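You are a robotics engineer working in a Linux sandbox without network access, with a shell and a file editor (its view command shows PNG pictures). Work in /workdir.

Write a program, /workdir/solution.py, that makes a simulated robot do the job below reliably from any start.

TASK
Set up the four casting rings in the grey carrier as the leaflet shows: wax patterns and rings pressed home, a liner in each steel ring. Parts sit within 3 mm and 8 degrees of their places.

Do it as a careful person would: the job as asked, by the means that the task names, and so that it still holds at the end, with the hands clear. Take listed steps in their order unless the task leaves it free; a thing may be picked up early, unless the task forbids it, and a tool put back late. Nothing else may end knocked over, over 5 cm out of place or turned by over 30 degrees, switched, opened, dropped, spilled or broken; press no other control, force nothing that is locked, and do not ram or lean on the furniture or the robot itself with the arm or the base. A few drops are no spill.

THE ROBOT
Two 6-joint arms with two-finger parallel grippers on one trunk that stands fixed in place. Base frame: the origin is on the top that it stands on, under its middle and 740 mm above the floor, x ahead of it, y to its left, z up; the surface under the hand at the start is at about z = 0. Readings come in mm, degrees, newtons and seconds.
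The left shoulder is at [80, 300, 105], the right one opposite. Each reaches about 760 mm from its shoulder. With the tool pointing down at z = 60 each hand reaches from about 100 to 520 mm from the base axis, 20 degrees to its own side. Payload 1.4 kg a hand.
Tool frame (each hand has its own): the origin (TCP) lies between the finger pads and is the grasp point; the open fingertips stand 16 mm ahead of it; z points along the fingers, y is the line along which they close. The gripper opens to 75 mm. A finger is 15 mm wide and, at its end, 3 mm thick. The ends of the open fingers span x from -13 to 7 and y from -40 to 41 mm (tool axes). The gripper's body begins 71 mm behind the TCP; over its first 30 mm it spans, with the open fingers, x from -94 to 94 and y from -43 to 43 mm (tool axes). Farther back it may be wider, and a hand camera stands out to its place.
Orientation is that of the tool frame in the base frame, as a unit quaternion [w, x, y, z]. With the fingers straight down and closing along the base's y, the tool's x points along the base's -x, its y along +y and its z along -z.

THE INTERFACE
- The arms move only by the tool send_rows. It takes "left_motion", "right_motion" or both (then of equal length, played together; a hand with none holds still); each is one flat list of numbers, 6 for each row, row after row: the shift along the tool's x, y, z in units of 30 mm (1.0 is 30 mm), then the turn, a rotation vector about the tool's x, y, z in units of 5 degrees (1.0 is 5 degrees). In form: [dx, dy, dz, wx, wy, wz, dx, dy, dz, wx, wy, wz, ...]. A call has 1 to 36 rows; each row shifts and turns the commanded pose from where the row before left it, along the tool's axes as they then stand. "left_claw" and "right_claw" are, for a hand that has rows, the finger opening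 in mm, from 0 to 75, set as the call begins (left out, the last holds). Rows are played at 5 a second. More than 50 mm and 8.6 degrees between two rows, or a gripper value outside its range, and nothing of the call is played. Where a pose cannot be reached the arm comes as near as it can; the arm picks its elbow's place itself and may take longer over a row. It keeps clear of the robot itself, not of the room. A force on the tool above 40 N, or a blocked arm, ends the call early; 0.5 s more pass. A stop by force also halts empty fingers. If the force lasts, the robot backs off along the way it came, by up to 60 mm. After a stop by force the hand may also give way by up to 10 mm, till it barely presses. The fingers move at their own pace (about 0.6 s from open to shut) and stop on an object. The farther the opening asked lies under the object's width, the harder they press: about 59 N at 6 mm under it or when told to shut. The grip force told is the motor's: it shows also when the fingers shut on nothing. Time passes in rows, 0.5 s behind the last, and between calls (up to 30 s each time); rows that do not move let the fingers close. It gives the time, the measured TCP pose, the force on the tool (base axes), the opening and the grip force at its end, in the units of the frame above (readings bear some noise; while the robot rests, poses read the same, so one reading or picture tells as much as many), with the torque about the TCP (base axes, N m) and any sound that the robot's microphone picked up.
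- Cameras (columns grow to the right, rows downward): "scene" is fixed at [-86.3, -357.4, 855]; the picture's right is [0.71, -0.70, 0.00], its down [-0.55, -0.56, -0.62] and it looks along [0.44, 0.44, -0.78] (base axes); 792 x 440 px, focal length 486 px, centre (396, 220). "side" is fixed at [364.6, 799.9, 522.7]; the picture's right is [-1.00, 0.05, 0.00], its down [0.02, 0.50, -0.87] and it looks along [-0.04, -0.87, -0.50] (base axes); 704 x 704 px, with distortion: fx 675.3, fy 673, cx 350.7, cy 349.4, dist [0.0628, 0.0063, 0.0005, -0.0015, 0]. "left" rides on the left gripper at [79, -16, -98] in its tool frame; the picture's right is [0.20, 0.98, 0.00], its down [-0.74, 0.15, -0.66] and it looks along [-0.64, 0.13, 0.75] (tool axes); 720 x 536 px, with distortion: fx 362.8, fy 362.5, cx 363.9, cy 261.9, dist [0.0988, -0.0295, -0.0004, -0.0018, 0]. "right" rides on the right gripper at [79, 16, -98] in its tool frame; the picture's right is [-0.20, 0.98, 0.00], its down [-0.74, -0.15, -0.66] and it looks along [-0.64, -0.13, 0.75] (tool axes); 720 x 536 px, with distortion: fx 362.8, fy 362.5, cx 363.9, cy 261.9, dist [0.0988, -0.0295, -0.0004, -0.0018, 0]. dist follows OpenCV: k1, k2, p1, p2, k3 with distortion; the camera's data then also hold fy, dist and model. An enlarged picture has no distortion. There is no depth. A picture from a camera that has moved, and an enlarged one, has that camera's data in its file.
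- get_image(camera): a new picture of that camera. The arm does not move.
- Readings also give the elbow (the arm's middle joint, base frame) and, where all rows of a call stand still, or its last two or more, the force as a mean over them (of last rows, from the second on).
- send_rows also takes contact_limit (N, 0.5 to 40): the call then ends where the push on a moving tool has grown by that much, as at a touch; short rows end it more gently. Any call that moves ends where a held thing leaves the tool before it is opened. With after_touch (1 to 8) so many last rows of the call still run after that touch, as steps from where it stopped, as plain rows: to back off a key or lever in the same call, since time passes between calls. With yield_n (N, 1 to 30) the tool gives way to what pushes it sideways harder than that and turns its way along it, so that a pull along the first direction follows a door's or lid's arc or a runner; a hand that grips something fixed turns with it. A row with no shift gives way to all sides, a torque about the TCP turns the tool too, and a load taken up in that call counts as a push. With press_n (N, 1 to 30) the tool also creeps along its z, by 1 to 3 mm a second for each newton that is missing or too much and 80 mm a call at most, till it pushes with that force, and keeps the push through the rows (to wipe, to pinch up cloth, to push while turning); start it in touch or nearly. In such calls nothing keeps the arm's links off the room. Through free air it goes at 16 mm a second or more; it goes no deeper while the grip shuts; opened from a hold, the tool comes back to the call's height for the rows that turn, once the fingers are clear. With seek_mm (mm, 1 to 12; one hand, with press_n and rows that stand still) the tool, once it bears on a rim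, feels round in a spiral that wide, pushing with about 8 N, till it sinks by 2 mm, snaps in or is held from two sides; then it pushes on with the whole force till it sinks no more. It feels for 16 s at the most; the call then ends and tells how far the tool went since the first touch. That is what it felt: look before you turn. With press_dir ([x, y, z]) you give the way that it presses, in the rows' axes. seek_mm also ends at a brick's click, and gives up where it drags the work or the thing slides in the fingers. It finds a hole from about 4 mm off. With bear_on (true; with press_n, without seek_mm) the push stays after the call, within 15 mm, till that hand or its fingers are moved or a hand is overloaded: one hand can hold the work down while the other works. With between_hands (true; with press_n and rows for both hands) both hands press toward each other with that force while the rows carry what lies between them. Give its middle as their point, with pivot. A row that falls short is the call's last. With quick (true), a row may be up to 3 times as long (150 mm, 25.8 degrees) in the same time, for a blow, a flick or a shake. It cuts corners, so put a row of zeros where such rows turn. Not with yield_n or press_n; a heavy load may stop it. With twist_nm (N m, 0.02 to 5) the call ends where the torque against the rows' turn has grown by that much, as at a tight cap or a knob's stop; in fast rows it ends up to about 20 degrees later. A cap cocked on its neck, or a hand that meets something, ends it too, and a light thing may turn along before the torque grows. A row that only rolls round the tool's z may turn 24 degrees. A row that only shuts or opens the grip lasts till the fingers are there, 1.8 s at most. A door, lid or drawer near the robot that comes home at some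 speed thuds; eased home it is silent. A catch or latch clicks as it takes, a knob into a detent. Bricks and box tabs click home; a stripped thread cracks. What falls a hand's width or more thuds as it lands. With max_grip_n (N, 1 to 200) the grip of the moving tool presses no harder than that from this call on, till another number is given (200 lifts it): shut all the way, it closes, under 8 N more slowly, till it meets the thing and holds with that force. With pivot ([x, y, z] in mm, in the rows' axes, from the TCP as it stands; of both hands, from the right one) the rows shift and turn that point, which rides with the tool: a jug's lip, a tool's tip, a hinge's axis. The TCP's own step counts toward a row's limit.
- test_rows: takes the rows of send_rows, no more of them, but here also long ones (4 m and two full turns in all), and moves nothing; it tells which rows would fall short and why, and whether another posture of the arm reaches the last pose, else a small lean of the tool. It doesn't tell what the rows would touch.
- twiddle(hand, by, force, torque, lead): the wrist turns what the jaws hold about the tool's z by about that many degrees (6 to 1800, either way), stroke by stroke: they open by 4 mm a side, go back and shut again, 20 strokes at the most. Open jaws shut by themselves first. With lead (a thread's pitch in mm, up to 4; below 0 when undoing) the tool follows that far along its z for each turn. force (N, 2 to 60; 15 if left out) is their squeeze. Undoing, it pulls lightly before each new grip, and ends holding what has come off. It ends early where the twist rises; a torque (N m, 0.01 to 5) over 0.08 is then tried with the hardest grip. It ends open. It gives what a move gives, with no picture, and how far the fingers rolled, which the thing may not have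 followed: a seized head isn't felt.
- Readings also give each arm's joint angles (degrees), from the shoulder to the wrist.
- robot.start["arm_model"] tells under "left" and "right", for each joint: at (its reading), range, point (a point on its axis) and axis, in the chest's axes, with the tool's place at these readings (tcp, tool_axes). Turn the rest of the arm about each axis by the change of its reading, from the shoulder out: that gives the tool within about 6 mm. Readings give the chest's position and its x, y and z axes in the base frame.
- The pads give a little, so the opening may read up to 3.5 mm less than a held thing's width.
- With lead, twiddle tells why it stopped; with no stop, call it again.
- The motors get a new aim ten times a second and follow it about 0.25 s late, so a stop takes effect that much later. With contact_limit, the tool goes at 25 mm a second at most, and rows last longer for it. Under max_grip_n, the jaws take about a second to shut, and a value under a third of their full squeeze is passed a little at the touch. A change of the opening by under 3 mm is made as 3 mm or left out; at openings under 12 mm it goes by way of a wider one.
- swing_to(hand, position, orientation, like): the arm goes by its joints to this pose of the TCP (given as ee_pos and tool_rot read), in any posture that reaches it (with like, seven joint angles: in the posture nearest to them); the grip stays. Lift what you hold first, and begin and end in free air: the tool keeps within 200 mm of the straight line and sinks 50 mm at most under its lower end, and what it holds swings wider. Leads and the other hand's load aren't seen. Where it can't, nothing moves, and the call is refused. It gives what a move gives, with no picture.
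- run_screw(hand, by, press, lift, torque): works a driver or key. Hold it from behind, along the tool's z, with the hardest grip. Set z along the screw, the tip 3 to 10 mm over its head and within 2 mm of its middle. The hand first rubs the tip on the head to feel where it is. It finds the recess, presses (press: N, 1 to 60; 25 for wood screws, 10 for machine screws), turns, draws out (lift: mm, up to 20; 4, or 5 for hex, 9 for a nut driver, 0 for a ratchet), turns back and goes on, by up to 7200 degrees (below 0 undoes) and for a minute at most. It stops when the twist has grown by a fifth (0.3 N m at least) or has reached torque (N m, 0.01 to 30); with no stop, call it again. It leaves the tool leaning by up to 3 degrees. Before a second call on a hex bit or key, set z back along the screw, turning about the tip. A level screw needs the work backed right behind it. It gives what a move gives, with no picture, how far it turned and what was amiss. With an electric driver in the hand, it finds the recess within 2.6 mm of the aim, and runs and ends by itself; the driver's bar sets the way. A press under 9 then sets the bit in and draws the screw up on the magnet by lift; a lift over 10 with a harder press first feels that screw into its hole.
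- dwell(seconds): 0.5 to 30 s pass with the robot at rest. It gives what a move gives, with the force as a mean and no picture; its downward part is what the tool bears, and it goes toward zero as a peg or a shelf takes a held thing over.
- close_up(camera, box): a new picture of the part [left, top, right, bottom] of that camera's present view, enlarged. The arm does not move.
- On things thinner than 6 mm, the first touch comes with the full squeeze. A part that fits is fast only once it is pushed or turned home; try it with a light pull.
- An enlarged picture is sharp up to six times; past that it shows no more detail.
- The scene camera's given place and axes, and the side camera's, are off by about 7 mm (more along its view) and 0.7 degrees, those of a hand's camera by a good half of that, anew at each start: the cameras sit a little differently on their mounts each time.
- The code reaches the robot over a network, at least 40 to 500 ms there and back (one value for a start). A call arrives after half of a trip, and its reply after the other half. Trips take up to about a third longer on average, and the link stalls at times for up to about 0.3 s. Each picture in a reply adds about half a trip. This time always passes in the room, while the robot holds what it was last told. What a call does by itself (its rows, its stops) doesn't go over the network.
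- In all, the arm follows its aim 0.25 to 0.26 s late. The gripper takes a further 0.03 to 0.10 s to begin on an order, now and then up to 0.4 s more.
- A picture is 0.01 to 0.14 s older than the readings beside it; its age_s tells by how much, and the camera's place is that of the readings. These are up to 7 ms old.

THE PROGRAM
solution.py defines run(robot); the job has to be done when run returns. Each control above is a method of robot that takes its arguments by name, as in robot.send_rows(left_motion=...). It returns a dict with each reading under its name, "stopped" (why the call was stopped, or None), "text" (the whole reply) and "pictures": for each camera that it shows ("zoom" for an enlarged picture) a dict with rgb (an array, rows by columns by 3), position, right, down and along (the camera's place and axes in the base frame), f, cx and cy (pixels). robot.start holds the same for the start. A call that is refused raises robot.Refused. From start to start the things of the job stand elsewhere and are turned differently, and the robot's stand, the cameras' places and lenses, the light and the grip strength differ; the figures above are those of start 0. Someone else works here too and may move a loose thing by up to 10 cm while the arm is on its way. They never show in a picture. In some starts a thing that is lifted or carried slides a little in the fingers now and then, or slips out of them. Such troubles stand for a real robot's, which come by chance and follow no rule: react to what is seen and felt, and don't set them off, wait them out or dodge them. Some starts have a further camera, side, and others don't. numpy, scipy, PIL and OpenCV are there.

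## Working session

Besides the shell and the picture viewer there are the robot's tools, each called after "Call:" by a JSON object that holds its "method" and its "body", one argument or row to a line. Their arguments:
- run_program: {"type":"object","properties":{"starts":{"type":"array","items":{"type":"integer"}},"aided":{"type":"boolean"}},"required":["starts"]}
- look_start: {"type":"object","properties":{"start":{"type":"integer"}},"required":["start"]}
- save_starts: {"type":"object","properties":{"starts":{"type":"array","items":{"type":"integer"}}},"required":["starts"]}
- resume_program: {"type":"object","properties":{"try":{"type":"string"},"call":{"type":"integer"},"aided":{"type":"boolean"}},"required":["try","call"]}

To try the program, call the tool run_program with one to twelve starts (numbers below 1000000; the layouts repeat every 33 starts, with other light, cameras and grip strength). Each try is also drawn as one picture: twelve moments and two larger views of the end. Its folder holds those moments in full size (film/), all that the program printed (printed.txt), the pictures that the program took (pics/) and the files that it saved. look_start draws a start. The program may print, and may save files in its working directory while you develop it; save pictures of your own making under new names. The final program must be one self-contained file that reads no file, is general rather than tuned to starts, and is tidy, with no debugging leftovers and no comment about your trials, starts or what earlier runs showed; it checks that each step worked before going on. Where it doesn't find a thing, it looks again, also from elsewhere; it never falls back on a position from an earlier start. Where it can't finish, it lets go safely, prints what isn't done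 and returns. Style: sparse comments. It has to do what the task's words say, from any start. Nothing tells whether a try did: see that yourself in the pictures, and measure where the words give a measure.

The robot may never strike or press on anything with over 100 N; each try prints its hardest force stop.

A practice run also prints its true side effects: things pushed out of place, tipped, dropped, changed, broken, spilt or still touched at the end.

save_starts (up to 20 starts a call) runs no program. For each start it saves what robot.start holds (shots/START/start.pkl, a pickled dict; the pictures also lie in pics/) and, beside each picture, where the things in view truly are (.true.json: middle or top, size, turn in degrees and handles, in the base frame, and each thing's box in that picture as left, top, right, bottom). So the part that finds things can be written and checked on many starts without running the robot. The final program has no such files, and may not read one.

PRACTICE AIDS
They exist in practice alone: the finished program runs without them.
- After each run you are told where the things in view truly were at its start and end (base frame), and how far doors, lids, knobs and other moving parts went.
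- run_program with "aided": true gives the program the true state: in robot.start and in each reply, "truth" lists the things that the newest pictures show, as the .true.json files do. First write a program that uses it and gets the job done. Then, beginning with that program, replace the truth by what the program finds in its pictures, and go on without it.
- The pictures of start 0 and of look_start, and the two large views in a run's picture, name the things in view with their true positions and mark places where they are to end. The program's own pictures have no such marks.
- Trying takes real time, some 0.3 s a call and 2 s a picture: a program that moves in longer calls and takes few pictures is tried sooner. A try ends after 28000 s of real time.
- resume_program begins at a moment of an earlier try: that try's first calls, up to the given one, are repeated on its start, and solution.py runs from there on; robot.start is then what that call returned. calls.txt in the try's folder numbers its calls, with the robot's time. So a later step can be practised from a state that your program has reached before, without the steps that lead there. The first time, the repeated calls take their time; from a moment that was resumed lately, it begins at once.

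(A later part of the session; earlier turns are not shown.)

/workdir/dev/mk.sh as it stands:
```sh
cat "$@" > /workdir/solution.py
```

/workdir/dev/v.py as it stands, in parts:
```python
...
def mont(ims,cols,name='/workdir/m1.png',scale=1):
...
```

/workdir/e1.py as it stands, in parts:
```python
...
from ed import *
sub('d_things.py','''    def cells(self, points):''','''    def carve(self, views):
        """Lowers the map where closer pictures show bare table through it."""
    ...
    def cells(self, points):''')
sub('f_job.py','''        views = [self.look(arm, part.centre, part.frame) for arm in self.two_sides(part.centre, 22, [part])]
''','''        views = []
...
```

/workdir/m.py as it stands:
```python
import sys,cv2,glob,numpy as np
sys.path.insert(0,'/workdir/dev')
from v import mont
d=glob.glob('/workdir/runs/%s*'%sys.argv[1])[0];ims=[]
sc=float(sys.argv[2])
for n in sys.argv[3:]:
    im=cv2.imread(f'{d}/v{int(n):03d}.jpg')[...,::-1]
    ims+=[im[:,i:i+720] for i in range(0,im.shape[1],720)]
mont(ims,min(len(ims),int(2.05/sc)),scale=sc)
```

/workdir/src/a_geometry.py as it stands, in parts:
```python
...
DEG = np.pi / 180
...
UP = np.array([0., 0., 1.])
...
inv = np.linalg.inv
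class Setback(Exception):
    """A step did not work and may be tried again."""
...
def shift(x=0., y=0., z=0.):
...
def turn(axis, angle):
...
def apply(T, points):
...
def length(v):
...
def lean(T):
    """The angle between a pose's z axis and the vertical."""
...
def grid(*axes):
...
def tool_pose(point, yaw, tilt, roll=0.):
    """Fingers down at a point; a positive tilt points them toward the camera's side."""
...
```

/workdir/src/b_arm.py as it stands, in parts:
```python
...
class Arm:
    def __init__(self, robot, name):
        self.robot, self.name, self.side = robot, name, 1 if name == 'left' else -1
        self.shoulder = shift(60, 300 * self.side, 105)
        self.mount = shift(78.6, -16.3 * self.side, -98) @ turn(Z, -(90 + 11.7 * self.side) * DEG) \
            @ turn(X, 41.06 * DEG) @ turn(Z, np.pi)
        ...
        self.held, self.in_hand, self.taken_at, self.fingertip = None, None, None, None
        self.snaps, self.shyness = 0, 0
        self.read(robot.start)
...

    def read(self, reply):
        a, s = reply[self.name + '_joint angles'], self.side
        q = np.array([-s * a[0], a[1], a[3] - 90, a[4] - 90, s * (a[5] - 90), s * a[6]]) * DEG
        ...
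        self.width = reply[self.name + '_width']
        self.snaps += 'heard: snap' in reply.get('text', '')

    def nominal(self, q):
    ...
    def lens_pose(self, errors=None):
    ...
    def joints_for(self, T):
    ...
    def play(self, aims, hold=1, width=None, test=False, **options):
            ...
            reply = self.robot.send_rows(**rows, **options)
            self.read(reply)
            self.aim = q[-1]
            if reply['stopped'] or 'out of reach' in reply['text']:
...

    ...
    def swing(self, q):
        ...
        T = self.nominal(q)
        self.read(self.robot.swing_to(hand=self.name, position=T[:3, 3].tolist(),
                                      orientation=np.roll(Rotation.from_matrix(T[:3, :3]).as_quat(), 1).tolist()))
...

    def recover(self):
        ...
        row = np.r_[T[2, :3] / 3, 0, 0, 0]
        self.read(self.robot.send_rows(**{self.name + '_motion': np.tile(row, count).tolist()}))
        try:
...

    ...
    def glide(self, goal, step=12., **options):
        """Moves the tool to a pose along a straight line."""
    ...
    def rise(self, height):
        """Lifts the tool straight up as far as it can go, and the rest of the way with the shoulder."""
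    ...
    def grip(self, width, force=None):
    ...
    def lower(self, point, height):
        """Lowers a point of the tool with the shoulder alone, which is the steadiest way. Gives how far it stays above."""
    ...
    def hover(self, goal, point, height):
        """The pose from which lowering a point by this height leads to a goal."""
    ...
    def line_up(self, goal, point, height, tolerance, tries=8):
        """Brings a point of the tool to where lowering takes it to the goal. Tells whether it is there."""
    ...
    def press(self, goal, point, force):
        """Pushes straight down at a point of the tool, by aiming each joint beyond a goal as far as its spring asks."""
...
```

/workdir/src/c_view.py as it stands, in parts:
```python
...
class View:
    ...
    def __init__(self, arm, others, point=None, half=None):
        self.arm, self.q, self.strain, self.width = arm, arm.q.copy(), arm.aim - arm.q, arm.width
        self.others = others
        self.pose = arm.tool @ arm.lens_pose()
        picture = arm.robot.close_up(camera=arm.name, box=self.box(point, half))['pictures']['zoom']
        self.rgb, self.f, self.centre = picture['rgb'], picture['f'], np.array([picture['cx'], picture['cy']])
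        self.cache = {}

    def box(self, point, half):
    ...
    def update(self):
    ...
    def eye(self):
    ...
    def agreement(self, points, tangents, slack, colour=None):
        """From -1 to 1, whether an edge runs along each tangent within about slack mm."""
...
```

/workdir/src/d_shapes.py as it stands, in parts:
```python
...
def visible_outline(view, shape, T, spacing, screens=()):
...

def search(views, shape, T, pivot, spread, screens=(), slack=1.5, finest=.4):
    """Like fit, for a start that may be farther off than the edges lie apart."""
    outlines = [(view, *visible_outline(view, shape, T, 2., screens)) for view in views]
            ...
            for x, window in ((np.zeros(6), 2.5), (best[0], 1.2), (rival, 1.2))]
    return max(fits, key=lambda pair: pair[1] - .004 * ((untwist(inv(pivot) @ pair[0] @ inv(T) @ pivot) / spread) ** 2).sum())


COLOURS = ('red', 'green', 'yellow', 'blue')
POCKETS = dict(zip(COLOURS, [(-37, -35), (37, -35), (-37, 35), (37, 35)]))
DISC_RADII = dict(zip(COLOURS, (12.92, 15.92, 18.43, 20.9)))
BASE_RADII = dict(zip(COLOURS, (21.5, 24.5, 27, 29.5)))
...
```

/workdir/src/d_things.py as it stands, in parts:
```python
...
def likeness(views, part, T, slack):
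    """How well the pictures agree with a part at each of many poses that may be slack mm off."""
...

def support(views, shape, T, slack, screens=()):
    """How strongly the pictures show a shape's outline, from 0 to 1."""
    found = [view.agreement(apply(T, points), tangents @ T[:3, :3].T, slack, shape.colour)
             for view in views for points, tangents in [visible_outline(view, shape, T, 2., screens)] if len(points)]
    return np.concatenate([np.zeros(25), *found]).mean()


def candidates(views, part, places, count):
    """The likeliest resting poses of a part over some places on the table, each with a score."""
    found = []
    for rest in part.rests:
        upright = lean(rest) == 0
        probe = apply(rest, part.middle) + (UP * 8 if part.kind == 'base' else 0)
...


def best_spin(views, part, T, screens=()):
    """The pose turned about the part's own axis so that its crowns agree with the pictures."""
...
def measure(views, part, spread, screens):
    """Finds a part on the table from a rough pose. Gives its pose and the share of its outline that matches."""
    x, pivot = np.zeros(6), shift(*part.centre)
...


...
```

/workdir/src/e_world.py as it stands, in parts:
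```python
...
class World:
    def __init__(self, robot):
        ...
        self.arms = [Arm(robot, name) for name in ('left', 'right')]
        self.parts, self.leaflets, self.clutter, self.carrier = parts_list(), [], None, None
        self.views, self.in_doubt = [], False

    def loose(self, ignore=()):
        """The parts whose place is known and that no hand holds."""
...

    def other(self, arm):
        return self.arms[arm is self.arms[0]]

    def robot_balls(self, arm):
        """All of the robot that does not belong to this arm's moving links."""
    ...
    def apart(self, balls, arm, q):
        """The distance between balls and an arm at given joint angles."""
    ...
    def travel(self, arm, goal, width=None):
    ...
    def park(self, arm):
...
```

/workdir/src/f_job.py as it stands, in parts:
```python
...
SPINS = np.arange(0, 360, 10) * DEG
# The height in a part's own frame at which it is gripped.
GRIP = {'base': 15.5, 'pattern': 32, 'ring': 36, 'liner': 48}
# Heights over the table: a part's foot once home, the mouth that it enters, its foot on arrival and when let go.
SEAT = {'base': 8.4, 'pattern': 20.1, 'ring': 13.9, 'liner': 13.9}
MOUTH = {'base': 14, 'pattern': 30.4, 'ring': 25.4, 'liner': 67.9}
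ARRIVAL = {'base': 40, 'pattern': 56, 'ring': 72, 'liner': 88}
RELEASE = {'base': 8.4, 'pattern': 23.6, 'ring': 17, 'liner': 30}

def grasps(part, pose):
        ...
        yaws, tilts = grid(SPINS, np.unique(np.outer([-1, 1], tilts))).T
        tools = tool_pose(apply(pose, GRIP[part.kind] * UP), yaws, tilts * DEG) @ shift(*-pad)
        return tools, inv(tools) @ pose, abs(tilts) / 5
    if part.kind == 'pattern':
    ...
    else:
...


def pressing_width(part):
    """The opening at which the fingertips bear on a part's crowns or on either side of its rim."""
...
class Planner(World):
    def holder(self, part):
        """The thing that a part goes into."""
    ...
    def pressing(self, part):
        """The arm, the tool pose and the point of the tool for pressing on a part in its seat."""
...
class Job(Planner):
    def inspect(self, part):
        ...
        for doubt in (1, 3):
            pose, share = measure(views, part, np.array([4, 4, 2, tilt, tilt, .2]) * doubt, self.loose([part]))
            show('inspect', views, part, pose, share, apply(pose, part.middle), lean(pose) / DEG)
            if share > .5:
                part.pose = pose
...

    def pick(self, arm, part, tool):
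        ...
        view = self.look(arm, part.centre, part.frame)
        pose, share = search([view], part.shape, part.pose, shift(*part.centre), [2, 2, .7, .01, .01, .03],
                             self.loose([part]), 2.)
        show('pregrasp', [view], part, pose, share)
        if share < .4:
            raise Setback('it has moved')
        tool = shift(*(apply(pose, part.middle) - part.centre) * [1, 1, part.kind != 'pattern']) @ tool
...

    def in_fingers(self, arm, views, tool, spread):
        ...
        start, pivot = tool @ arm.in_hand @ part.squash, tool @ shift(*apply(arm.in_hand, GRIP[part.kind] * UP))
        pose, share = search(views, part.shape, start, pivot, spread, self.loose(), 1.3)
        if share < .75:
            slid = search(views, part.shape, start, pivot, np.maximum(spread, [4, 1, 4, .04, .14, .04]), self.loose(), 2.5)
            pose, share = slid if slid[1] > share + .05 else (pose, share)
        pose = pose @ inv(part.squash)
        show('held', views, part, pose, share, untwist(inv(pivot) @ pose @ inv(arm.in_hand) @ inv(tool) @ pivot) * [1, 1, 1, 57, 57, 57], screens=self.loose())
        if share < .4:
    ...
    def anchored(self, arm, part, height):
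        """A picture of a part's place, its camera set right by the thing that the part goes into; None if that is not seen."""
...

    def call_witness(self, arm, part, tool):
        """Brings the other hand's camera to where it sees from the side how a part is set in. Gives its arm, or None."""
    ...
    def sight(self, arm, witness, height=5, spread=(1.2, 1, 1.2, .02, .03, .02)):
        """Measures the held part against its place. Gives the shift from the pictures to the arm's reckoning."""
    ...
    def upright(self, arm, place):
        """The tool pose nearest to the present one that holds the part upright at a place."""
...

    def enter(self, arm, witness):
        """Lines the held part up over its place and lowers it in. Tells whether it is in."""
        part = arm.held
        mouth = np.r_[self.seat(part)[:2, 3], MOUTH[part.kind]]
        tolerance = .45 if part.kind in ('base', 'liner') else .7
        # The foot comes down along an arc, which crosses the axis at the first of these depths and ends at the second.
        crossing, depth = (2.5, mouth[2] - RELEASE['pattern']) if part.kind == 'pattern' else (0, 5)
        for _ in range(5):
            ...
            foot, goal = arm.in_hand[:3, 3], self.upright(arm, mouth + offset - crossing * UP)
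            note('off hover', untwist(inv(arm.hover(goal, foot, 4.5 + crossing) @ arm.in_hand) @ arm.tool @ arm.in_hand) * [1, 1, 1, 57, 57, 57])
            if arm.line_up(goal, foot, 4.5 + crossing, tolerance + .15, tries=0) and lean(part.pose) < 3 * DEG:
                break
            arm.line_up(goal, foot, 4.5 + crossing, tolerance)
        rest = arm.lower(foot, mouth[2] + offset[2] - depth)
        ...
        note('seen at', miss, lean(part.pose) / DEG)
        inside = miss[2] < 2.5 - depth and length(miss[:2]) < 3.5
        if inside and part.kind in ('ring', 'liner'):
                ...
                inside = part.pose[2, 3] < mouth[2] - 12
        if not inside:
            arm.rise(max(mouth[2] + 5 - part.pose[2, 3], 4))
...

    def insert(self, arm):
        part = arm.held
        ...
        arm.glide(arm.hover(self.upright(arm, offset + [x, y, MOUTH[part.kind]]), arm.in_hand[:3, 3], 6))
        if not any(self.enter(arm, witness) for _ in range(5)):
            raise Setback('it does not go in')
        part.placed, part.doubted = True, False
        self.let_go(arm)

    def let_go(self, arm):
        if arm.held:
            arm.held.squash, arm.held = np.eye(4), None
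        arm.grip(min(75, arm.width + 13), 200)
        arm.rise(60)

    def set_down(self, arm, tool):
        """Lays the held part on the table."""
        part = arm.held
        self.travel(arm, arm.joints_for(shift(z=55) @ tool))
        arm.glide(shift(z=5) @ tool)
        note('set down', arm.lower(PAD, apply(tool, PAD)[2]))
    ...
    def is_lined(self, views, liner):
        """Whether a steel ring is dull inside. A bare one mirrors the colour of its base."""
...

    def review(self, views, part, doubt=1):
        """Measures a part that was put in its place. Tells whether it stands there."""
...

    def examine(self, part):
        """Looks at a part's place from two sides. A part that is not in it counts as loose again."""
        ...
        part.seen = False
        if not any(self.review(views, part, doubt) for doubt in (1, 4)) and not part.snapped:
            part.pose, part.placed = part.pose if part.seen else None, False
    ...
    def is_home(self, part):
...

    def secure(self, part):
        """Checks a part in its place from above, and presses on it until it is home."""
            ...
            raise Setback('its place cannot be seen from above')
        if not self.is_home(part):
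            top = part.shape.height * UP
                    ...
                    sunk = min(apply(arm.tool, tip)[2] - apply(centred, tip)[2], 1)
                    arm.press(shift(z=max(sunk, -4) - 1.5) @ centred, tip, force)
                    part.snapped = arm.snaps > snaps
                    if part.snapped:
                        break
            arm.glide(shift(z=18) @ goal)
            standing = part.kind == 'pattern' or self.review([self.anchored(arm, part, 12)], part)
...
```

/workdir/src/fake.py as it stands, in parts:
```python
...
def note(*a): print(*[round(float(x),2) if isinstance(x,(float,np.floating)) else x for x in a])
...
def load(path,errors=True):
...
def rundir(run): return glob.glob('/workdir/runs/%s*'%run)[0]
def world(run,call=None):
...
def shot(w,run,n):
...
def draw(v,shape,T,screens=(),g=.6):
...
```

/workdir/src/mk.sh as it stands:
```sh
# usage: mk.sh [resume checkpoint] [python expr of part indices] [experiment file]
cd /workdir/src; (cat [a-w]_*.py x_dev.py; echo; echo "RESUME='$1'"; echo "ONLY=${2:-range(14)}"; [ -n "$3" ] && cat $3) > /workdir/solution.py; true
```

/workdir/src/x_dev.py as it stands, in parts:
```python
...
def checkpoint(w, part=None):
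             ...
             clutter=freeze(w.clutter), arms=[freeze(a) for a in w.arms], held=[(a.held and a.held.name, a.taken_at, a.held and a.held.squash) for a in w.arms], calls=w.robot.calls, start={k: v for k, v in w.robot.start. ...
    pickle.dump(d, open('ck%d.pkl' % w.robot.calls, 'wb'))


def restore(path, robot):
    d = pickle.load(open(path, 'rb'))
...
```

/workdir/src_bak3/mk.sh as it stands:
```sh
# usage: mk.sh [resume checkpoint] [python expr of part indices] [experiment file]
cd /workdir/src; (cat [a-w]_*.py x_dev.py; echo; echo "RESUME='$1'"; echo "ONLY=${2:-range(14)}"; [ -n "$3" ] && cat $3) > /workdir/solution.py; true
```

View /workdir/m1.png

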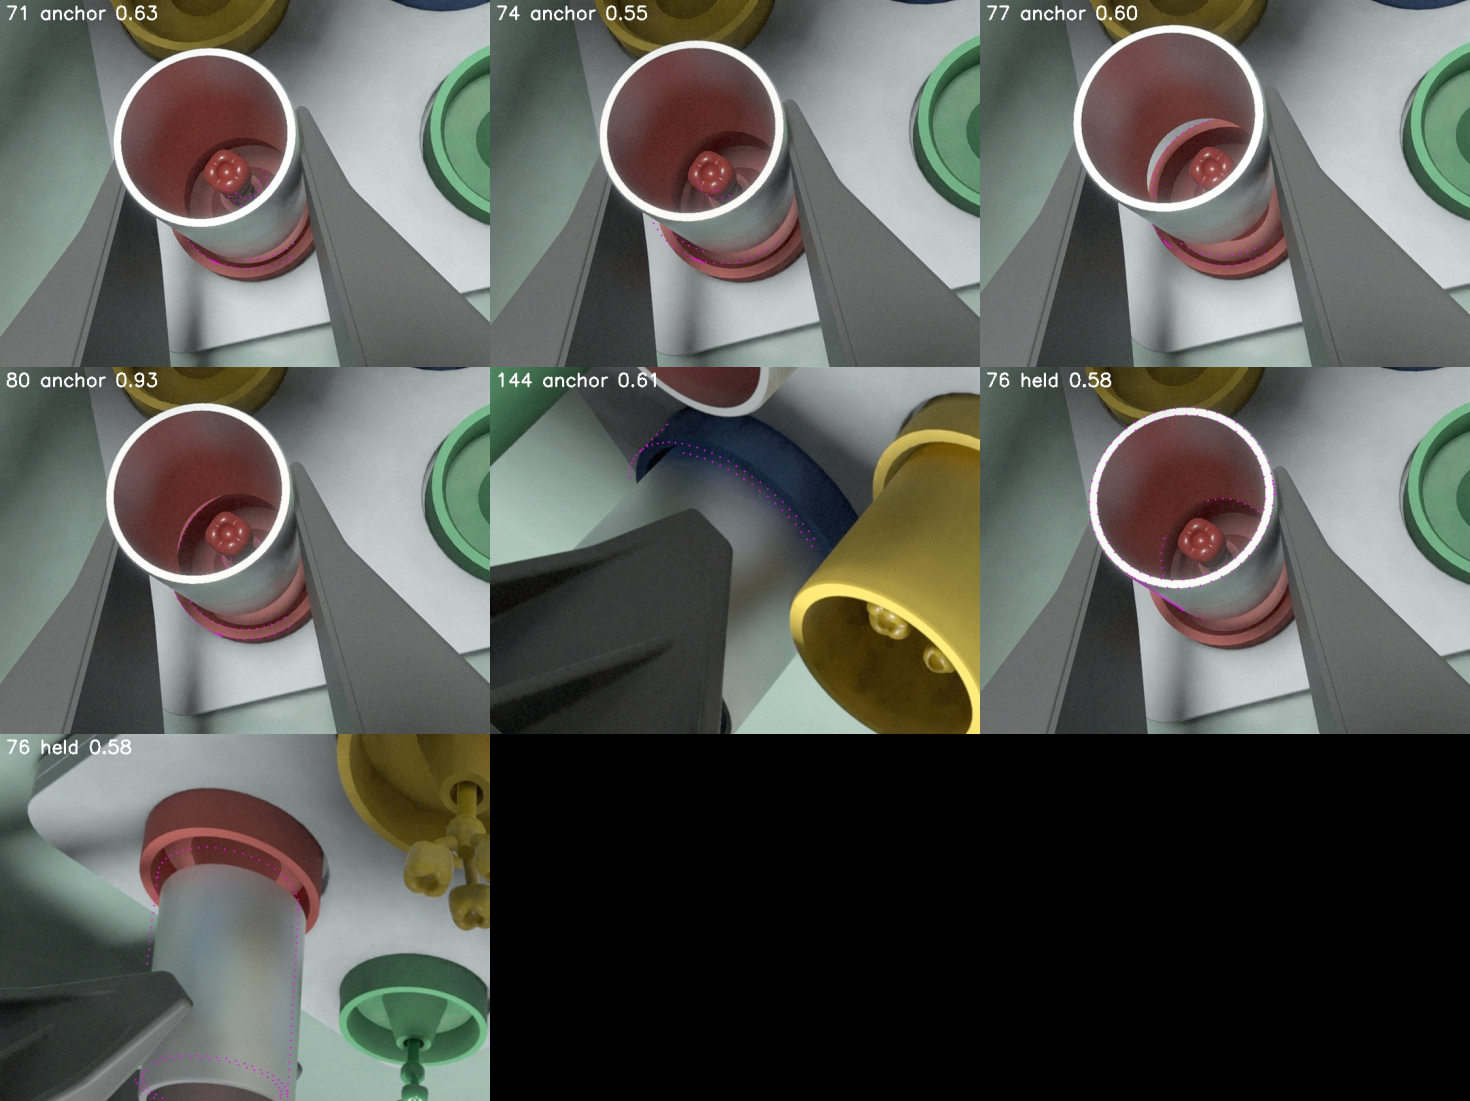

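```bash
cd /workdir; python3 - <<'E'
import sys
sys.path.insert(0,'/workdir/src'); from ed import *
cut('d_things.py','def support(','def candidates(','')
sub('d_shapes.py','def search(views','''def support(views, shape, T, slack, screens=()):
    """How strongly the pictures show a shape's outline, from 0 to 1."""
    found = [view.agreement(apply(T, points), tangents @ T[:3, :3].T, slack, shape.colour)
             for view in views for points, tangents in [visible_outline(view, shape, T, 2., screens)] if len(points)]
    return np.concatenate([np.zeros(25), *found]).mean()


def search(views''',
'''    """Like fit, for a start that may be farther off than the edges lie apart."""''',
'''    """Like fit, for a start that may be farther off than the edges lie apart. Gives a pose and a score from 0 to 1."""''',
'''    return max(fits, key''','''    fits = [(pose, (share + support(views, shape, pose, .25, screens)) / 2) for pose, share in fits]
    return max(fits, key''')
sub('d_things.py','Gives its pose and the share of its outline that matches.','Gives its pose and a score.')
sub('c_view.py','''        self.arm, self.q, self.strain, self.width = arm, arm.q.copy(), arm.aim - arm.q, arm.width
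        self.others = others
        self.pose = arm.tool @ arm.lens_pose()
        picture = arm.robot.close_up(camera=arm.name, box=self.box(point, half))['pictures']['zoom']
''','''        self.arm, self.others, self.pose = arm, others, arm.tool @ arm.lens_pose()
        reply = arm.robot.close_up(camera=arm.name, box=self.box(point, half))
        if arm.name + '_joint angles' in reply:
            arm.read(reply)
        else:
            note('no readings')
        self.q, self.strain, self.width, picture = arm.q.copy(), arm.aim - arm.q, arm.width, reply['pictures']['zoom']
        self.update()
''')
sub('b_arm.py','self.snaps, self.shyness = 0, 0','self.snaps, self.shyness, self.anchor = 0, 0, None')
f='f_job.py'
sub(f,"'ring': 36, 'liner': 48}","'ring': 36, 'liner': 42}",
"'ring': 17, 'liner': 30}","'ring': 17, 'liner': 67.9}\n# How far over its seat a part's foot may stand for a push from above to take it home.\nPROUD = {'base': 4, 'pattern': 7.5, 'ring': 7, 'liner': 42}",
'''            pose, share = measure(views, part, np.array([4, 4, 2, tilt, tilt, .2]) * doubt, self.loose([part]))
            show('inspect', views, part, pose, share, apply(pose, part.middle), lean(pose) / DEG)
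            if share > .5:''','''            pose, score = measure(views, part, np.array([4, 4, 2, tilt, tilt, .2]) * doubt, self.loose([part]))
            show('inspect', views, part, pose, score, apply(pose, part.middle), lean(pose) / DEG)
            if score > .43:''',
"        pose, share = search([view], part.shape, part.pose","        pose, score = search([view], part.shape, part.pose",
'''        show('pregrasp', [view], part, pose, share)
        if share < .4:''','''        show('pregrasp', [view], part, pose, score)
        if score < .36:''',
'''        pose, share = search(views, part.shape, start, pivot, spread, self.loose(), 1.3)
        if share < .75:''','''        pose, score = search(views, part.shape, start, pivot, spread, self.loose(), 1.3)
        if score < .68:''',
'''            pose, share = slid if slid[1] > share + .05 else (pose, share)
''','''            pose, score = slid if slid[1] > score + .05 else (pose, score)
        if score < .4:
            swung = search(views, part.shape, start, pivot, [6, 2, 6, .08, .3, .08], self.loose(), 3.5)
            pose, score = swung if swung[1] > score + .1 else (pose, score)
''',
"show('held', views, part, pose, share,","show('held', views, part, pose, score,",
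'''        if share < .4:
            raise Setback('it cannot be made out''','''        if score < .3:
            raise Setback('it cannot be made out''')
cut(f,'        found = []\n        for doubt in (1, 3):\n            spread = np.array([2, 2, 2, tilt','    def call_witness','''        near = arm.anchor is not None and length(arm.anchor.eye - view.eye) < 50
        before, found = shift(*arm.anchor.offset * [1, 1, 1]) if near else np.eye(4), []
        for doubt in (.4, 1, 3)[not near:]:
            spread = np.array([2, 2, 2, tilt, tilt, .005]) * doubt
            pose, score = search([view], holder.shape, before @ holder.pose, before @ shift(*mouth), spread, screens, 1 + .5 * doubt)
            found.append((score - .04 * doubt, score, pose))
            if score > .65:
                break
        _, score, pose = max(found, key=lambda entry: entry[0])
        view.offset = apply(pose @ inv(holder.pose), mouth) - mouth
        show('anchor', [view], holder, pose, score, view.offset, screens=screens)
        view.pose = shift(*-view.offset) @ view.pose
        arm.anchor = view if score > .38 else None
        return arm.anchor

'''.replace(' * [1, 1, 1]',''))
sub(f,'''        tolerance = .45 if part.kind in ('base', 'liner') else .7
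''','''        tolerance = .45 if part.kind in ('base', 'liner') else .7
''',
'''(2.5, mouth[2] - RELEASE['pattern']) if part.kind == 'pattern' else (0, 5)''',
'''{'pattern': (2.5, mouth[2] - RELEASE['pattern']), 'liner': (0, 0)}.get(part.kind, (0, 5))''')
cut(f,"        inside = miss[2] < 2.5 - depth","        if not inside:","""        inside = miss[2] < 2.5 - depth and length(miss[:2]) < (1.5 if part.kind == 'liner' else 3.5)
        if inside and part.kind == 'ring':
            arm.glide(self.upright(arm, offset + [*mouth[:2], RELEASE['ring']]), step=6)
            part.pose = shift(*-offset) @ arm.tool @ arm.in_hand
""")
sub(f,'''    def insert(self, arm):''','''    def slide_in(self, arm, witness):
        """Lets a liner go at its ring's mouth, where its weight centres it, and rights it if it gets stuck."""
        part, arm.held = arm.held, None
        part.squash, upright = np.eye(4), shift(*self.seat(part)[:2, 3], MOUTH['liner'])
        tool, across = arm.tool, np.cross(arm.tool[:3, 1], UP)
        for attempt in range(4):
            arm.grip(2 * part.shape.radius + 14, 200)
            views = [self.anchored(each, part, 16) for each in (arm, witness) if each]
            part.seen = False
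            if self.review(views, part) or not part.seen or attempt == 3:
                return
            moved = apply(part.pose, GRIP['liner'] * UP) - apply(upright, GRIP['liner'] * UP)
            sunk = shift(z=np.clip(moved[2], -14, 0)) @ tool
            arm.glide(shift(*across * (across @ moved)) @ sunk)
            arm.grip(0, 2)
            arm.glide(sunk, step=4)

    def insert(self, arm):''',
'''        part.placed, part.doubted = True, False
        self.let_go(arm)

    def let_go(self, arm):
        if arm.held:
            arm.held.squash, arm.held = np.eye(4), None
        arm.grip(min(75, arm.width + 13), 200)
''','''        part.placed, part.doubted = True, False
        if part.kind == 'liner':
            self.slide_in(arm, witness)
            arm.rise(40)
        else:
            self.let_go(arm)

    def let_go(self, arm):
        width = arm.width
        if arm.held:
            width = 2 * arm.held.shape.radius if arm.held.soft else width
            arm.held.squash, arm.held = np.eye(4), None
        arm.grip(min(75, width + 13), 200)
''')
cut(f,'    def review(self','    def examine(','''    def review(self, views, part):
        """Measures a part that was put in its place. Tells whether it stands there."""
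        seat, views = self.seat(part), [view for view in views if view]
        if not views:
            return False
        screens, pivot = self.loose([part]) + [self.carrier], shift(*seat[:2, 3], MOUTH[part.kind] - 4)
        narrow = np.array([.7, .7, 1.5, .09, .09, .15] if part.kind == 'pattern' else [.7, .7, 1.5, .04, .04, .001])
        wide = np.maximum(narrow, [2, 2, 4, .18, .18, 0])
        starts = [best_spin(views, part, seat, screens), shift(z=seat[2, 3] + 1 - part.pose[2, 3]) @ part.pose]
        if part.kind == 'liner':
            starts = starts[:self.is_lined(views, part)]
        found = [search(views, part.shape, start, pivot, narrow, screens, 1.3) for start in starts]
        if part.kind == 'liner' or max(score for _, score in found) < .62:
            raised = shift(z=MOUTH[part.kind] - 4 - seat[2, 3]) @ (starts + [seat])[0]
            pose, score = search(views, part.shape, raised, pivot, wide, screens, 3.5)
            found.append((pose, score - .05))
        pose, score = max(found, key=lambda pair: pair[1])
        miss = pose[:3, 3] - seat[:3, 3]
        show('review', views, part, pose, score, miss, lean(pose) / DEG, np.array([f[1] for f in found]) * 100, screens=screens)
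        if score < .4:
            return False
        part.pose, part.seen = pose, True
        return length(miss[:2]) < 3 and miss[2] < PROUD[part.kind] and lean(pose) < (15 if part.kind == 'pattern' else 9) * DEG

''')
sub(f,"if not any(self.review(views, part, doubt) for doubt in (1, 4)) and not part.snapped:","if not any(self.review(views, part) for _ in range(2)) and not part.snapped:")
cut(f,'    def secure(self','        if not self.is_home(part):','''    def come_over(self, part):
        """Brings a hand over a part in its place, ready to press on it."""
        arm, tool, tip = self.pressing(part)
        self.park(self.other(arm))
        self.travel(arm, arm.joints_for(shift(z=18 + part.pose[2, 3] - SEAT[part.kind]) @ tool), pressing_width(part))
        return arm, tool, tip, self.anchored(arm, part, 12)

    def secure(self, part):
        """Checks a part in its place from above, and presses on it until it is home."""
        seat = self.seat(part)
        for measured in (part.doubted, True):
            part.doubted = True
            if measured:
                self.examine(part)
            arm, tool, tip, view = self.come_over(part)
            if not measured and self.review([view], part):
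                measured = True
                if part.kind == 'pattern' and abs(self.pressing(part)[1][:3, 1] @ tool[:3, 1]) < .97:
                    arm, tool, tip, view = self.come_over(part)
            if view and measured:
                break
        else:
            raise Setback('its place cannot be seen from above')
''')
sub(f,'''                    arm.press(shift(z=max(sunk, -4) - 1.5) @ centred, tip, force)
                    part.snapped = arm.snaps > snaps
                    if part.snapped:
                        break
''','''                    if sunk < -4 or part.snapped:
                        break
                    arm.press(shift(z=sunk - 1.5) @ centred, tip, force)
                    part.snapped = arm.snaps > snaps
''')
E
cat > exp_l1.py <<'E'
OFFSET = np.array([2.2, 0., 0.])
plain = Job.enter
def enter(w, arm, witness):
    part = arm.held
    mouth = np.r_[w.seat(part)[:2, 3], MOUTH[part.kind]]
    for _ in range(5):
        offset = w.sight(arm, witness)
        foot, goal = arm.in_hand[:3, 3], w.upright(arm, mouth + offset + arm.tool[:3, :3] @ OFFSET * [1, 1, 0])
        if arm.line_up(goal, foot, 3.5, .6, tries=0) and lean(part.pose) < 3 * DEG:
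            break
        arm.line_up(goal, foot, 3.5, .45)
    note('lowered', arm.lower(foot, mouth[2] + offset[2]), apply(arm.tool, foot) - offset - mouth)
    w.sight(arm, witness)
    miss = part.pose[:3, 3] - mouth
    print('seen at', miss, miss * [1, 1, 0] @ arm.tool[:3, :3], lean(part.pose) / DEG)
    return True
def experiment(w):
    Job.enter = enter
    w.attempt(w.install, w.parts[-1])
E
sh src/mk.sh /workdir/runs/028_start0/ck1221.pkl "" /workdir/exp_l1.py
cat > t7.py <<'E'
exec(open('/workdir/src/fake.py').read())
run=sys.argv[1];ims=[]
def show(tag,V,p,T,sc,*e,screens=()):
    print(n,p.name,round(sc,2),*e);ims.extend(cv2.resize(draw(v,p.shape,T,screens),(720,540)) for v in V)
for n in map(int,sys.argv[2:]):
    w=world(run,max(c for c in [int(f.split('ck')[-1][:-4]) for f in glob.glob(rundir(run)+'/ck*.pkl')] if c<=int([l for l in open(rundir(run)+'/log.txt') if '] #%d '%n in l][0].split(']')[0][1:])) if len(glob.glob(rundir(run)+'/ck*.pkl'))>2 else None)
    V,p,T,S=shot(w,run,n);p.pose=w.seat(p);p.squash=np.eye(4)
    print(w.review(V,p))
mont(ims,4,scale=.45)
E
python3 t7.py 028_start0 109 111 152 156 128 87 208 57
```

```text
109 green silicone ring 0.61 [1.64 2.04 5.13] 18.05494916792123 [33.89 34.06 61.21]
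False
111 green silicone ring 0.43 [0.37 2.73 4.79] 22.517763951719044 [39.67 41.19 42.73]
False
152 green silicone ring 0.49 [-0.44  3.36  8.01] 20.194045871420965 [29.94 34.68 48.6 ]
False
156 green silicone ring 0.4 [2.45 3.04 7.52] 21.77298988057417 [25.86 26.42 40.37]
False
128 yellow silicone ring 0.76 [-0.36 -0.54  1.51] 1.0908786852333854 [75.57 75.47]
True
87 small steel ring 0.72 [-0.72  0.5   1.65] 1.6397871924940095 [71.33 71.69]
True
lined 80 [-0.03 -0.1 ]Traceback (most recent call last):
  File "/workdir/t7.py", line 8, in <module>
    print(w.review(V,p))
          ~~~~~~~~^^^^^
  File "/workdir/src/f_job.py", line 378, in review
    starts = starts[:self.is_lined(views, part)]
             ~~~~~~^^^^^^^^^^^^^^^^^^^^^^^^^^^^^
TypeError: slice indices must be integers or None or have an __index__ method
```

Call:
{"method": "resume_program", "body": {
  "try": "028_start0",
  "call": 1221
}}

```text
start 0: the program ran to its end; ended at 1996 s after 67 calls; force stops 0; side effects: none; picture: runs/031_start0/film.png
truly, at the start (base frame, mm): ring carrier middle [255.0, 19.0, 7.0], turned -95.0 degrees; red sprue base middle [139.0, 183.0, 11.0], turned 15.0 degrees; small ring liner middle [411.0, -13.0, 25.0], turned -34.0 degrees; green sprue base middle [348.0, 161.0, 11.0], turned -32.0 degrees; yellow sprue base middle [270.0, 302.0, 11.0], turned 79.0 degrees; blue sprue base middle [249.0, 145.0, 11.0], turned -90.0 degrees; large ring liner middle [410.0, -181.0, 25.0], turned -113.0 degrees; red wax pattern middle [361.0, 310.0, 4.0], turned -158.0 degrees; small steel ring middle [183.0, -115.0, 17.0], turned -75.0 degrees; green wax pattern middle [554.0, 286.0, 4.0], turned 41.0 degrees; green silicone ring middle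 [385.0, -84.0, 20.0], turned 52.0 degrees; yellow wax pattern middle [409.0, 51.0, 6.0], turned -55.0 degrees; yellow silicone ring middle [207.0, -226.0, 27.0], turned -127.0 degrees; blue wax pattern middle [440.0, 285.0, 7.0], turned 82.0 degrees; large steel ring middle [403.0, -268.0, 27.0], turned -160.0 degrees; green post middle [442.0, -338.0, 53.0], turned -90.0 degrees
truly, at the end (base frame, mm): ring carrier middle [256.0, 19.0, 7.0], turned -95.0 degrees; red sprue base middle [222.0, 59.0, 19.0], turned -81.0 degrees; small ring liner middle [222.0, 59.0, 39.0], turned 13.0 degrees; green sprue base middle [216.0, -15.0, 19.0], turned 13.0 degrees; yellow sprue base middle [293.0, 53.0, 19.0], turned 16.0 degrees; blue sprue base middle [287.0, -22.0, 19.0], turned -48.0 degrees; large ring liner middle [292.0, -17.0, 88.0], turned -67.0 degrees; red wax pattern middle [222.0, 59.0, 38.0], turned 127.0 degrees; small steel ring middle [222.0, 59.0, 42.0], turned 170.0 degrees; green wax pattern middle [216.0, -16.0, 38.0], turned -76.0 degrees; green silicone ring middle [275.0, -234.0, 20.0], turned -88.0 degrees; yellow wax pattern middle [317.0, 8.0, 32.0], turned 177.0 degrees; yellow silicone ring middle [290.0, 56.0, 46.0], turned -150.0 degrees; blue wax pattern middle [287.0, -22.0, 38.0], turned -16.0 degrees; large steel ring middle [287.0, -22.0, 41.0], turned -116.0 degrees; wax stand middle [424.0, 185.0, 9.0], turned -90.0 degrees
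seen at [-1.6 -1.7 -0.2] [ 2.  -0.1 -1.2] 0.7931865280995436
", line 1774, in review
    starts = starts[:self.is_lined(views, part)]
             ~~~~~~^^^^^^^^^^^^^^^^^^^^^^^^^^^^^
TypeError: slice indices must be integers or None or have an __index__ method
```

```bash
cd /workdir; python3 - <<'E'
import sys
sys.path.insert(0,'/workdir/src'); from ed import *
sub('d_shapes.py',"\n\nCOLOURS = (",'''

def hunt(views, shape, T, pivot, spread, screens):
    """Like search, for a start that may be far off."""
    for scale, slack in ((1, 3.5), (.3, 1.5)):
        found, score = search(views, shape, T, pivot, np.multiply(spread, scale), screens, slack)
        T, pivot = found, found @ inv(T) @ pivot
    return T, score


COLOURS = (''')
sub('f_job.py',"        if part.kind == 'liner':\n            starts = starts[:self.is_lined(views, part)]\n","        if part.kind == 'liner':\n            starts = [seat] if self.is_lined(views, part) else []\n",
"search(views, part.shape, raised, pivot, wide, screens, 3.5)","hunt(views, part.shape, raised, pivot, wide, screens)",
"found.append((pose, score - .05))","found.append((pose, score - .03))",
"search(views, part.shape, start, pivot, [6, 2, 6, .08, .3, .08], self.loose(), 3.5)","hunt(views, part.shape, start, pivot, [6, 2, 6, .08, .3, .08], self.loose())")
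E
sh src/mk.sh /workdir/runs/028_start0/ck1221.pkl "" /workdir/exp_l1.py;python3 t7.py 028_start0 109 111 152 156 208 57
```

```text
109 green silicone ring 0.73 [1.62 2.74 6.07] 18.523118063062224 [33.89 34.06 72.64]
False
111 green silicone ring 0.73 [-1.66  4.15  8.09] 21.538119028111755 [42.39 38.65 72.61]
False
152 green silicone ring 0.49 [-0.4   3.21  8.46] 20.124586312704064 [34.32 29.21 49.01]
False
156 green silicone ring 0.52 [2.73 4.32 8.46] 23.100711015590594 [25.86 26.42 52.33]
False
lined 80 [-0.03 -0.1 ]
208 small ring liner 0.68 [-0.31  0.66 -0.5 ] 0.0504970268055814 [68.44 25.79]
True
57 blue wax pattern 0.53 [0.38 0.05 1.17] 0.6131241893623052 [53.47 52.69 26.96]
True
```

Call:
{"method": "resume_program", "body": {
  "try": "028_start0",
  "call": 1221
}}

```text
start 0: the program ran to its end; ended at 2044 s after 89 calls; force stops 0; side effects: none; picture: runs/032_start0/film.png
truly, at the start (base frame, mm): ring carrier middle [255.0, 19.0, 7.0], turned -95.0 degrees; red sprue base middle [139.0, 183.0, 11.0], turned 15.0 degrees; small ring liner middle [411.0, -13.0, 25.0], turned -34.0 degrees; green sprue base middle [348.0, 161.0, 11.0], turned -32.0 degrees; yellow sprue base middle [270.0, 302.0, 11.0], turned 79.0 degrees; blue sprue base middle [249.0, 145.0, 11.0], turned -90.0 degrees; large ring liner middle [410.0, -181.0, 25.0], turned -113.0 degrees; red wax pattern middle [361.0, 310.0, 4.0], turned -158.0 degrees; small steel ring middle [183.0, -115.0, 17.0], turned -75.0 degrees; green wax pattern middle [554.0, 286.0, 4.0], turned 41.0 degrees; green silicone ring middle [385.0, -84.0, 20.0], turned 52.0 degrees; yellow wax pattern middle [409.0, 51.0, 6.0], turned -55.0 degrees; yellow silicone ring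 middle [207.0, -226.0, 27.0], turned -127.0 degrees; blue wax pattern middle [440.0, 285.0, 7.0], turned 82.0 degrees; large steel ring middle [403.0, -268.0, 27.0], turned -160.0 degrees; green post middle [442.0, -338.0, 53.0], turned -90.0 degrees
truly, at the end (base frame, mm): ring carrier middle [256.0, 19.0, 7.0], turned -95.0 degrees; red sprue base middle [222.0, 59.0, 19.0], turned -81.0 degrees; small ring liner middle [222.0, 59.0, 39.0], turned 13.0 degrees; green sprue base middle [216.0, -15.0, 19.0], turned 13.0 degrees; yellow sprue base middle [293.0, 53.0, 19.0], turned 16.0 degrees; blue sprue base middle [287.0, -21.0, 19.0], turned -48.0 degrees; large ring liner middle [293.0, -13.0, 87.0], turned -85.0 degrees; red wax pattern middle [222.0, 59.0, 38.0], turned 127.0 degrees; small steel ring middle [222.0, 59.0, 42.0], turned 170.0 degrees; green wax pattern middle [216.0, -16.0, 38.0], turned -76.0 degrees; green silicone ring middle [275.0, -234.0, 20.0], turned -88.0 degrees; yellow wax pattern middle [317.0, 8.0, 32.0], turned 177.0 degrees; yellow silicone ring middle [290.0, 56.0, 46.0], turned -150.0 degrees; blue wax pattern middle [287.0, -21.0, 38.0], turned -16.0 degrees; large steel ring middle [287.0, -21.0, 41.0], turned -117.0 degrees; black mounting plate middle [249.0, -450.0, 6.0], turned -90.0 degrees
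seen at [-1.6 -2.2  0.1] [ 2.3 -0.5 -1.4] 0.503810190107958
Not done: the large ring liner (it does not stand in its place).
```

```bash
cd /workdir; grep -A60 lowered runs/032_start0/log.txt | cut -c1-150
```

```text
[1282] lowered -0.3 [-1.4 -2.  -0.3]
[1283] no readings
[1283] #19 anchor share 0.65 [ 0.7 -0.5  0.2]
[1284] no readings
[1284] #20 anchor share 0.67 [-0.2  2.1  0.3]
[1284] #21 held share 0.73 [-0.3  0.3  1.4 -0.2  1.3 -1.5]
[1286] no readings
[1286] #22 anchor share 0.69 [ 0.  -0.8  1.5]
[1287] no readings
[1287] #23 anchor share 0.63 [-0.2  2.6  0.9]
[1287] lined 149 [-0.1 -0.1]
[1287] #24 review share 0.59 [-1.4 -1.9 49.4] 20.43 [28.6 59.4]
[1294] no readings
[1294] #25 anchor share 0.66 [ 1.9 -0.7  1.8]
[1295] no readings
[1295] #26 anchor share 0.46 [-0.   3.4  1.4]
[1295] lined 143 [-0.1 -0.1]
[1295] #27 review share 0.26 [-1.1 -6.8  0.2] 6.5 [26.3 24.5]
[1302] no readings
[1302] #28 anchor share 0.39 [-0.4 -0.7 -0.9]
[1302] lined 99 [-0.1 -0.1]
[1302] #29 review share 0.20 [-3.3 -3.2 51.9] 2.49 [16.3 20.3]
[1305] no readings
[1305] #30 anchor share 0.61 [0.8 0.5 0.5]
[1308] no readings
[1308] #31 anchor share 0.77 [ 1.  -0.4  0. ]
[1308] lined 211 [-0.1 -0.1]
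[1308] #32 review share 0.16 [ 1.3  3.  42.9] 4.57 [12.8 15.8]
[1308] lined 211 [-0.1 -0.1]
[1308] #33 review share 0.17 [-0.8  0.4 48.6] 3.56 [12.  16.7]
[1308] SETBACK large ring liner it does not stand in its place
[1310] END t=131
```

```bash
cd /workdir; python3 m.py 032_start0 .5 21 24 27 32
```

```text
(no output)
```

View /workdir/m1.png

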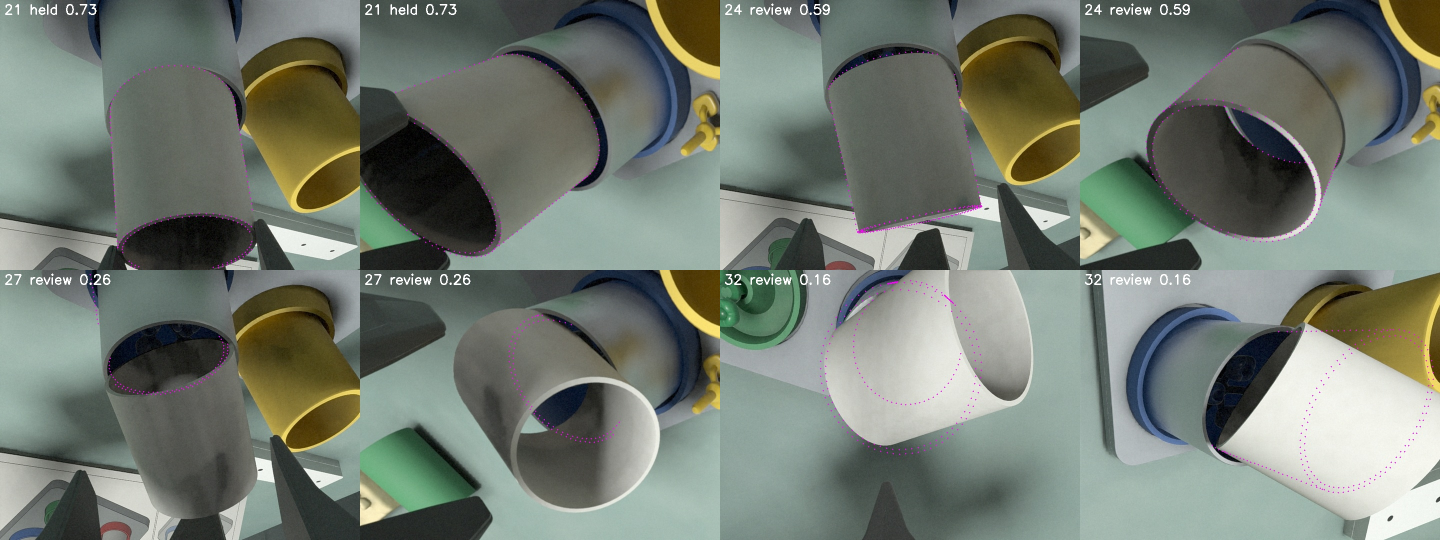

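```bash
cd /workdir; python3 - <<'E'
import sys
sys.path.insert(0,'/workdir/src'); from ed import *
f='f_job.py'
cut(f,'    def slide_in(','    def insert(','')
sub(f,'''        if part.kind == 'liner':
            self.slide_in(arm, witness)
            arm.rise(40)
        else:
            self.let_go(arm)
''','''        self.let_go(arm)
''',
"    def enter(self, arm, witness):\n        \"\"\"Lines the held part up over its place and lowers it in. Tells whether it is in.\"\"\"",
"    def enter(self, arm, witness, attempt):\n        \"\"\"Lines the held part up and lowers it in, a liner only to the mouth. Tells whether it may be let go.\"\"\"",
"(1.5 if part.kind == 'liner' else 3.5)","(.7 + .08 * attempt if part.kind == 'liner' else 3.5)",
"self.enter(arm, witness) for _ in range(5)","self.enter(arm, witness, attempt) for attempt in range(6)",
'''        for _ in range(5):
            offset = self.sight(arm, witness)''','''        height = crossing + (3 if part.kind == 'liner' else 4.5)
        for _ in range(5):
            offset = self.sight(arm, witness)''',
"arm.hover(goal, foot, 4.5 + crossing)","arm.hover(goal, foot, height)",
"arm.line_up(goal, foot, 4.5 + crossing, tolerance + .15","arm.line_up(goal, foot, height, tolerance + .15",
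"arm.line_up(goal, foot, 4.5 + crossing, tolerance)","arm.line_up(goal, foot, height, tolerance)",
'''            raised = shift(z=MOUTH[part.kind] - 4 - seat[2, 3]) @ (starts + [seat])[0]
            pose, score = hunt(views, part.shape, raised, pivot, wide, screens)
''','''            pose, score = hunt(views, part.shape, self.askew(views, part), pivot, wide, screens)
''',
"wide = np.maximum(narrow, [2, 2, 4, .18, .18, 0])","wide = np.maximum(narrow * 2, [2, 2, 4, .1, .1, 0])",
'''    def review(self''','''    def askew(self, views, part):
        """The likeliest pose of a part that leans on the rim of what it goes into."""
        heading, tilt, depth = grid(SPINS, np.arange(0, 56, 4) * DEG, np.arange(0, 25, 4)).T
        r = 2 if part.kind == 'pattern' else part.shape.radius
        poses = shift(*self.seat(part)[:2, 3], MOUTH[part.kind]) @ turn(Z, heading) @ shift(r + 1) @ turn(Y, tilt) @ shift(-r, 0, -depth)
        poses = poses[depth * np.cos(tilt) < MOUTH[part.kind] - SEAT[part.kind] + 1]
        return best_spin(views, part, poses[likeness(views, part, poses, 2.5).argmax()])

    def review(self''',
'''        tools = tool_pose(apply(pose, GRIP[part.kind] * UP), yaws, tilts * DEG) @ shift(*-pad)
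        return tools, inv(tools) @ pose, abs(tilts) / 5''','''        tools = pose @ tool_pose(GRIP[part.kind] * UP, yaws, tilts * DEG) @ shift(*-pad)
        return tools, inv(tools) @ pose, abs(tilts) / 5 + 25 * abs(tools[:, 2, 1])''')
sub('c_view.py','''        self.arm, self.others, self.pose = arm, others, arm.tool @ arm.lens_pose()
        reply = arm.robot.close_up(camera=arm.name, box=self.box(point, half))
        if arm.name + '_joint angles' in reply:
            arm.read(reply)
        else:
            note('no readings')
        self.q, self.strain, self.width, picture = arm.q.copy(), arm.aim - arm.q, arm.width, reply['pictures']['zoom']
        self.update()
''','''        self.arm, self.q, self.strain, self.width = arm, arm.q.copy(), arm.aim - arm.q, arm.width
        self.others = others
        self.update()
        picture = arm.robot.close_up(camera=arm.name, box=self.box(point, half))['pictures']['zoom']
''')
sub('b_arm.py','''    def read(self, reply):
        a, s''','''    def hear(self, reply):
        """Takes in the reply to a move. The resting arm creeps meanwhile."""
        self.snaps += 'heard: snap' in reply['text']
        for arm in (self, self.partner):
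            arm.read(reply)

    def read(self, reply):
        a, s''',"        self.snaps += 'heard: snap' in reply.get('text', '')\n","",
"            self.read(reply)\n            self.aim = q[-1]","            self.hear(reply)\n            self.aim = q[-1]",
"self.read(self.robot.swing_to(","self.hear(self.robot.swing_to(","self.read(self.robot.send_rows(","self.hear(self.robot.send_rows(",
"self.snaps, self.shyness, self.anchor = 0, 0, None","self.snaps, self.shyness, self.anchor, self.partner = 0, 0, None, None")
sub('e_world.py',"        self.parts, self.leaflets,","        self.arms[1].partner, self.arms[0].partner = self.arms\n        self.parts, self.leaflets,",
'''    def other(self, arm):
        return self.arms[arm is self.arms[0]]

''','')
import re
for f in ('e_world.py','f_job.py'):
    s=open('/workdir/src/'+f).read();open('/workdir/src/'+f,'w').write(s.replace('self.other(arm)','arm.partner'))
E
grep -n "other(" src/*.py; python3 t7.py 028_start0 109 111 152 156 ; python3 t7.py 032_start0 24 27 32; tail -c 1500 runs/032_start0/calls.txt | head -5; python3 - <<'E'
import pickle
d=pickle.load(open('/workdir/runs/032_start0/ck1310.pkl','rb'));print(d['arms'][0]['q'])
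E
```

```text
109 green silicone ring 0.73 [1.59 2.78 6.17] 18.5259887640578 [33.89 34.06 73.19]
False
111 green silicone ring 0.73 [-1.68  4.17  8.12] 21.545944478352066 [42.39 38.65 72.65]
False
152 green silicone ring 0.49 [-0.89  3.66  7.08] 20.070827803837542 [34.32 29.21 49.33]
False
156 green silicone ring 0.52 [2.74 4.2  8.37] 23.13030472917655 [25.86 26.42 52.37]
False
lined 149 [-0.09 -0.14]
24 large ring liner 0.6 [-1.45 -1.89 49.35] 20.431649015840346 [32.52 60.37]
False
lined 143 [-0.08 -0.12]
27 large ring liner 0.72 [-7.54 -6.88 58.57] 57.09983024056381 [34.23 71.75]
False
lined 211 [-0.08 -0.08]
32 large ring liner 0.66 [-7.94 -7.81 60.32] 56.85315505264621 [11.99 65.77]
False
e_up
1248 1953.2 s test_rows
1249 1954.2 s send_rows
1250 1954.3 s close_up
1251 1954.8 s close_up
[ 0.97748411 -0.43762973  0.0801982  -0.2047169  -0.00690162 -0.0052576 ]
```

```bash
cd /workdir; df -h /workdir | tail -1; du -sh runs/028_start0 runs/027_start*; ls -la --time-style=full-iso runs/027_start0/log.txt runs/027_start1/log.txt runs/027_start0/solution.py runs/027_start0/ck404.pkl runs/027_start1/ck*.pkl | head -5; grep END runs/027_start*/log.txt; python3 - <<'E'
import sys
sys.path.insert(0,'/workdir/src'); from ed import *
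sub('x_dev.py',"""    pickle.dump(d, open('ck%d.pkl' % w.robot.calls, 'wb'))
""","""    pickle.dump(d, open('ck%d.pkl' % w.robot.calls, 'wb'))
    if part is not None and w.robot.calls > 2000:
        raise RuntimeError('too many calls')
""")
E
sh src/mk.sh ""; tail -3 solution.py
```

```text
/dev/vda        252G  6.8G   75G   9% /
1.4G	runs/028_start0
602M	runs/027_start0
759M	runs/027_start1
-rw-r--r-- 1 agent agent 3666879 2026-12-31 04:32:38.929349851 +0000 runs/027_start0/ck404.pkl
-rw-r--r-- 1 agent agent   22220 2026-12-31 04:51:29.686064131 +0000 runs/027_start0/log.txt
-rw-r--r-- 1 agent agent   94901 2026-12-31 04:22:43.004569523 +0000 runs/027_start0/solution.py
-rw-r--r-- 1 agent agent 3667036 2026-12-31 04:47:22.914029646 +0000 runs/027_start1/ck1016.pkl
-rw-r--r-- 1 agent agent 3667036 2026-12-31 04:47:39.781390690 +0000 runs/027_start1/ck1030.pkl
runs/027_start0/log.txt:[1189] END t=1725
runs/027_start1/log.txt:[1438] END t=2006

RESUME=''
ONLY=range(14)
```

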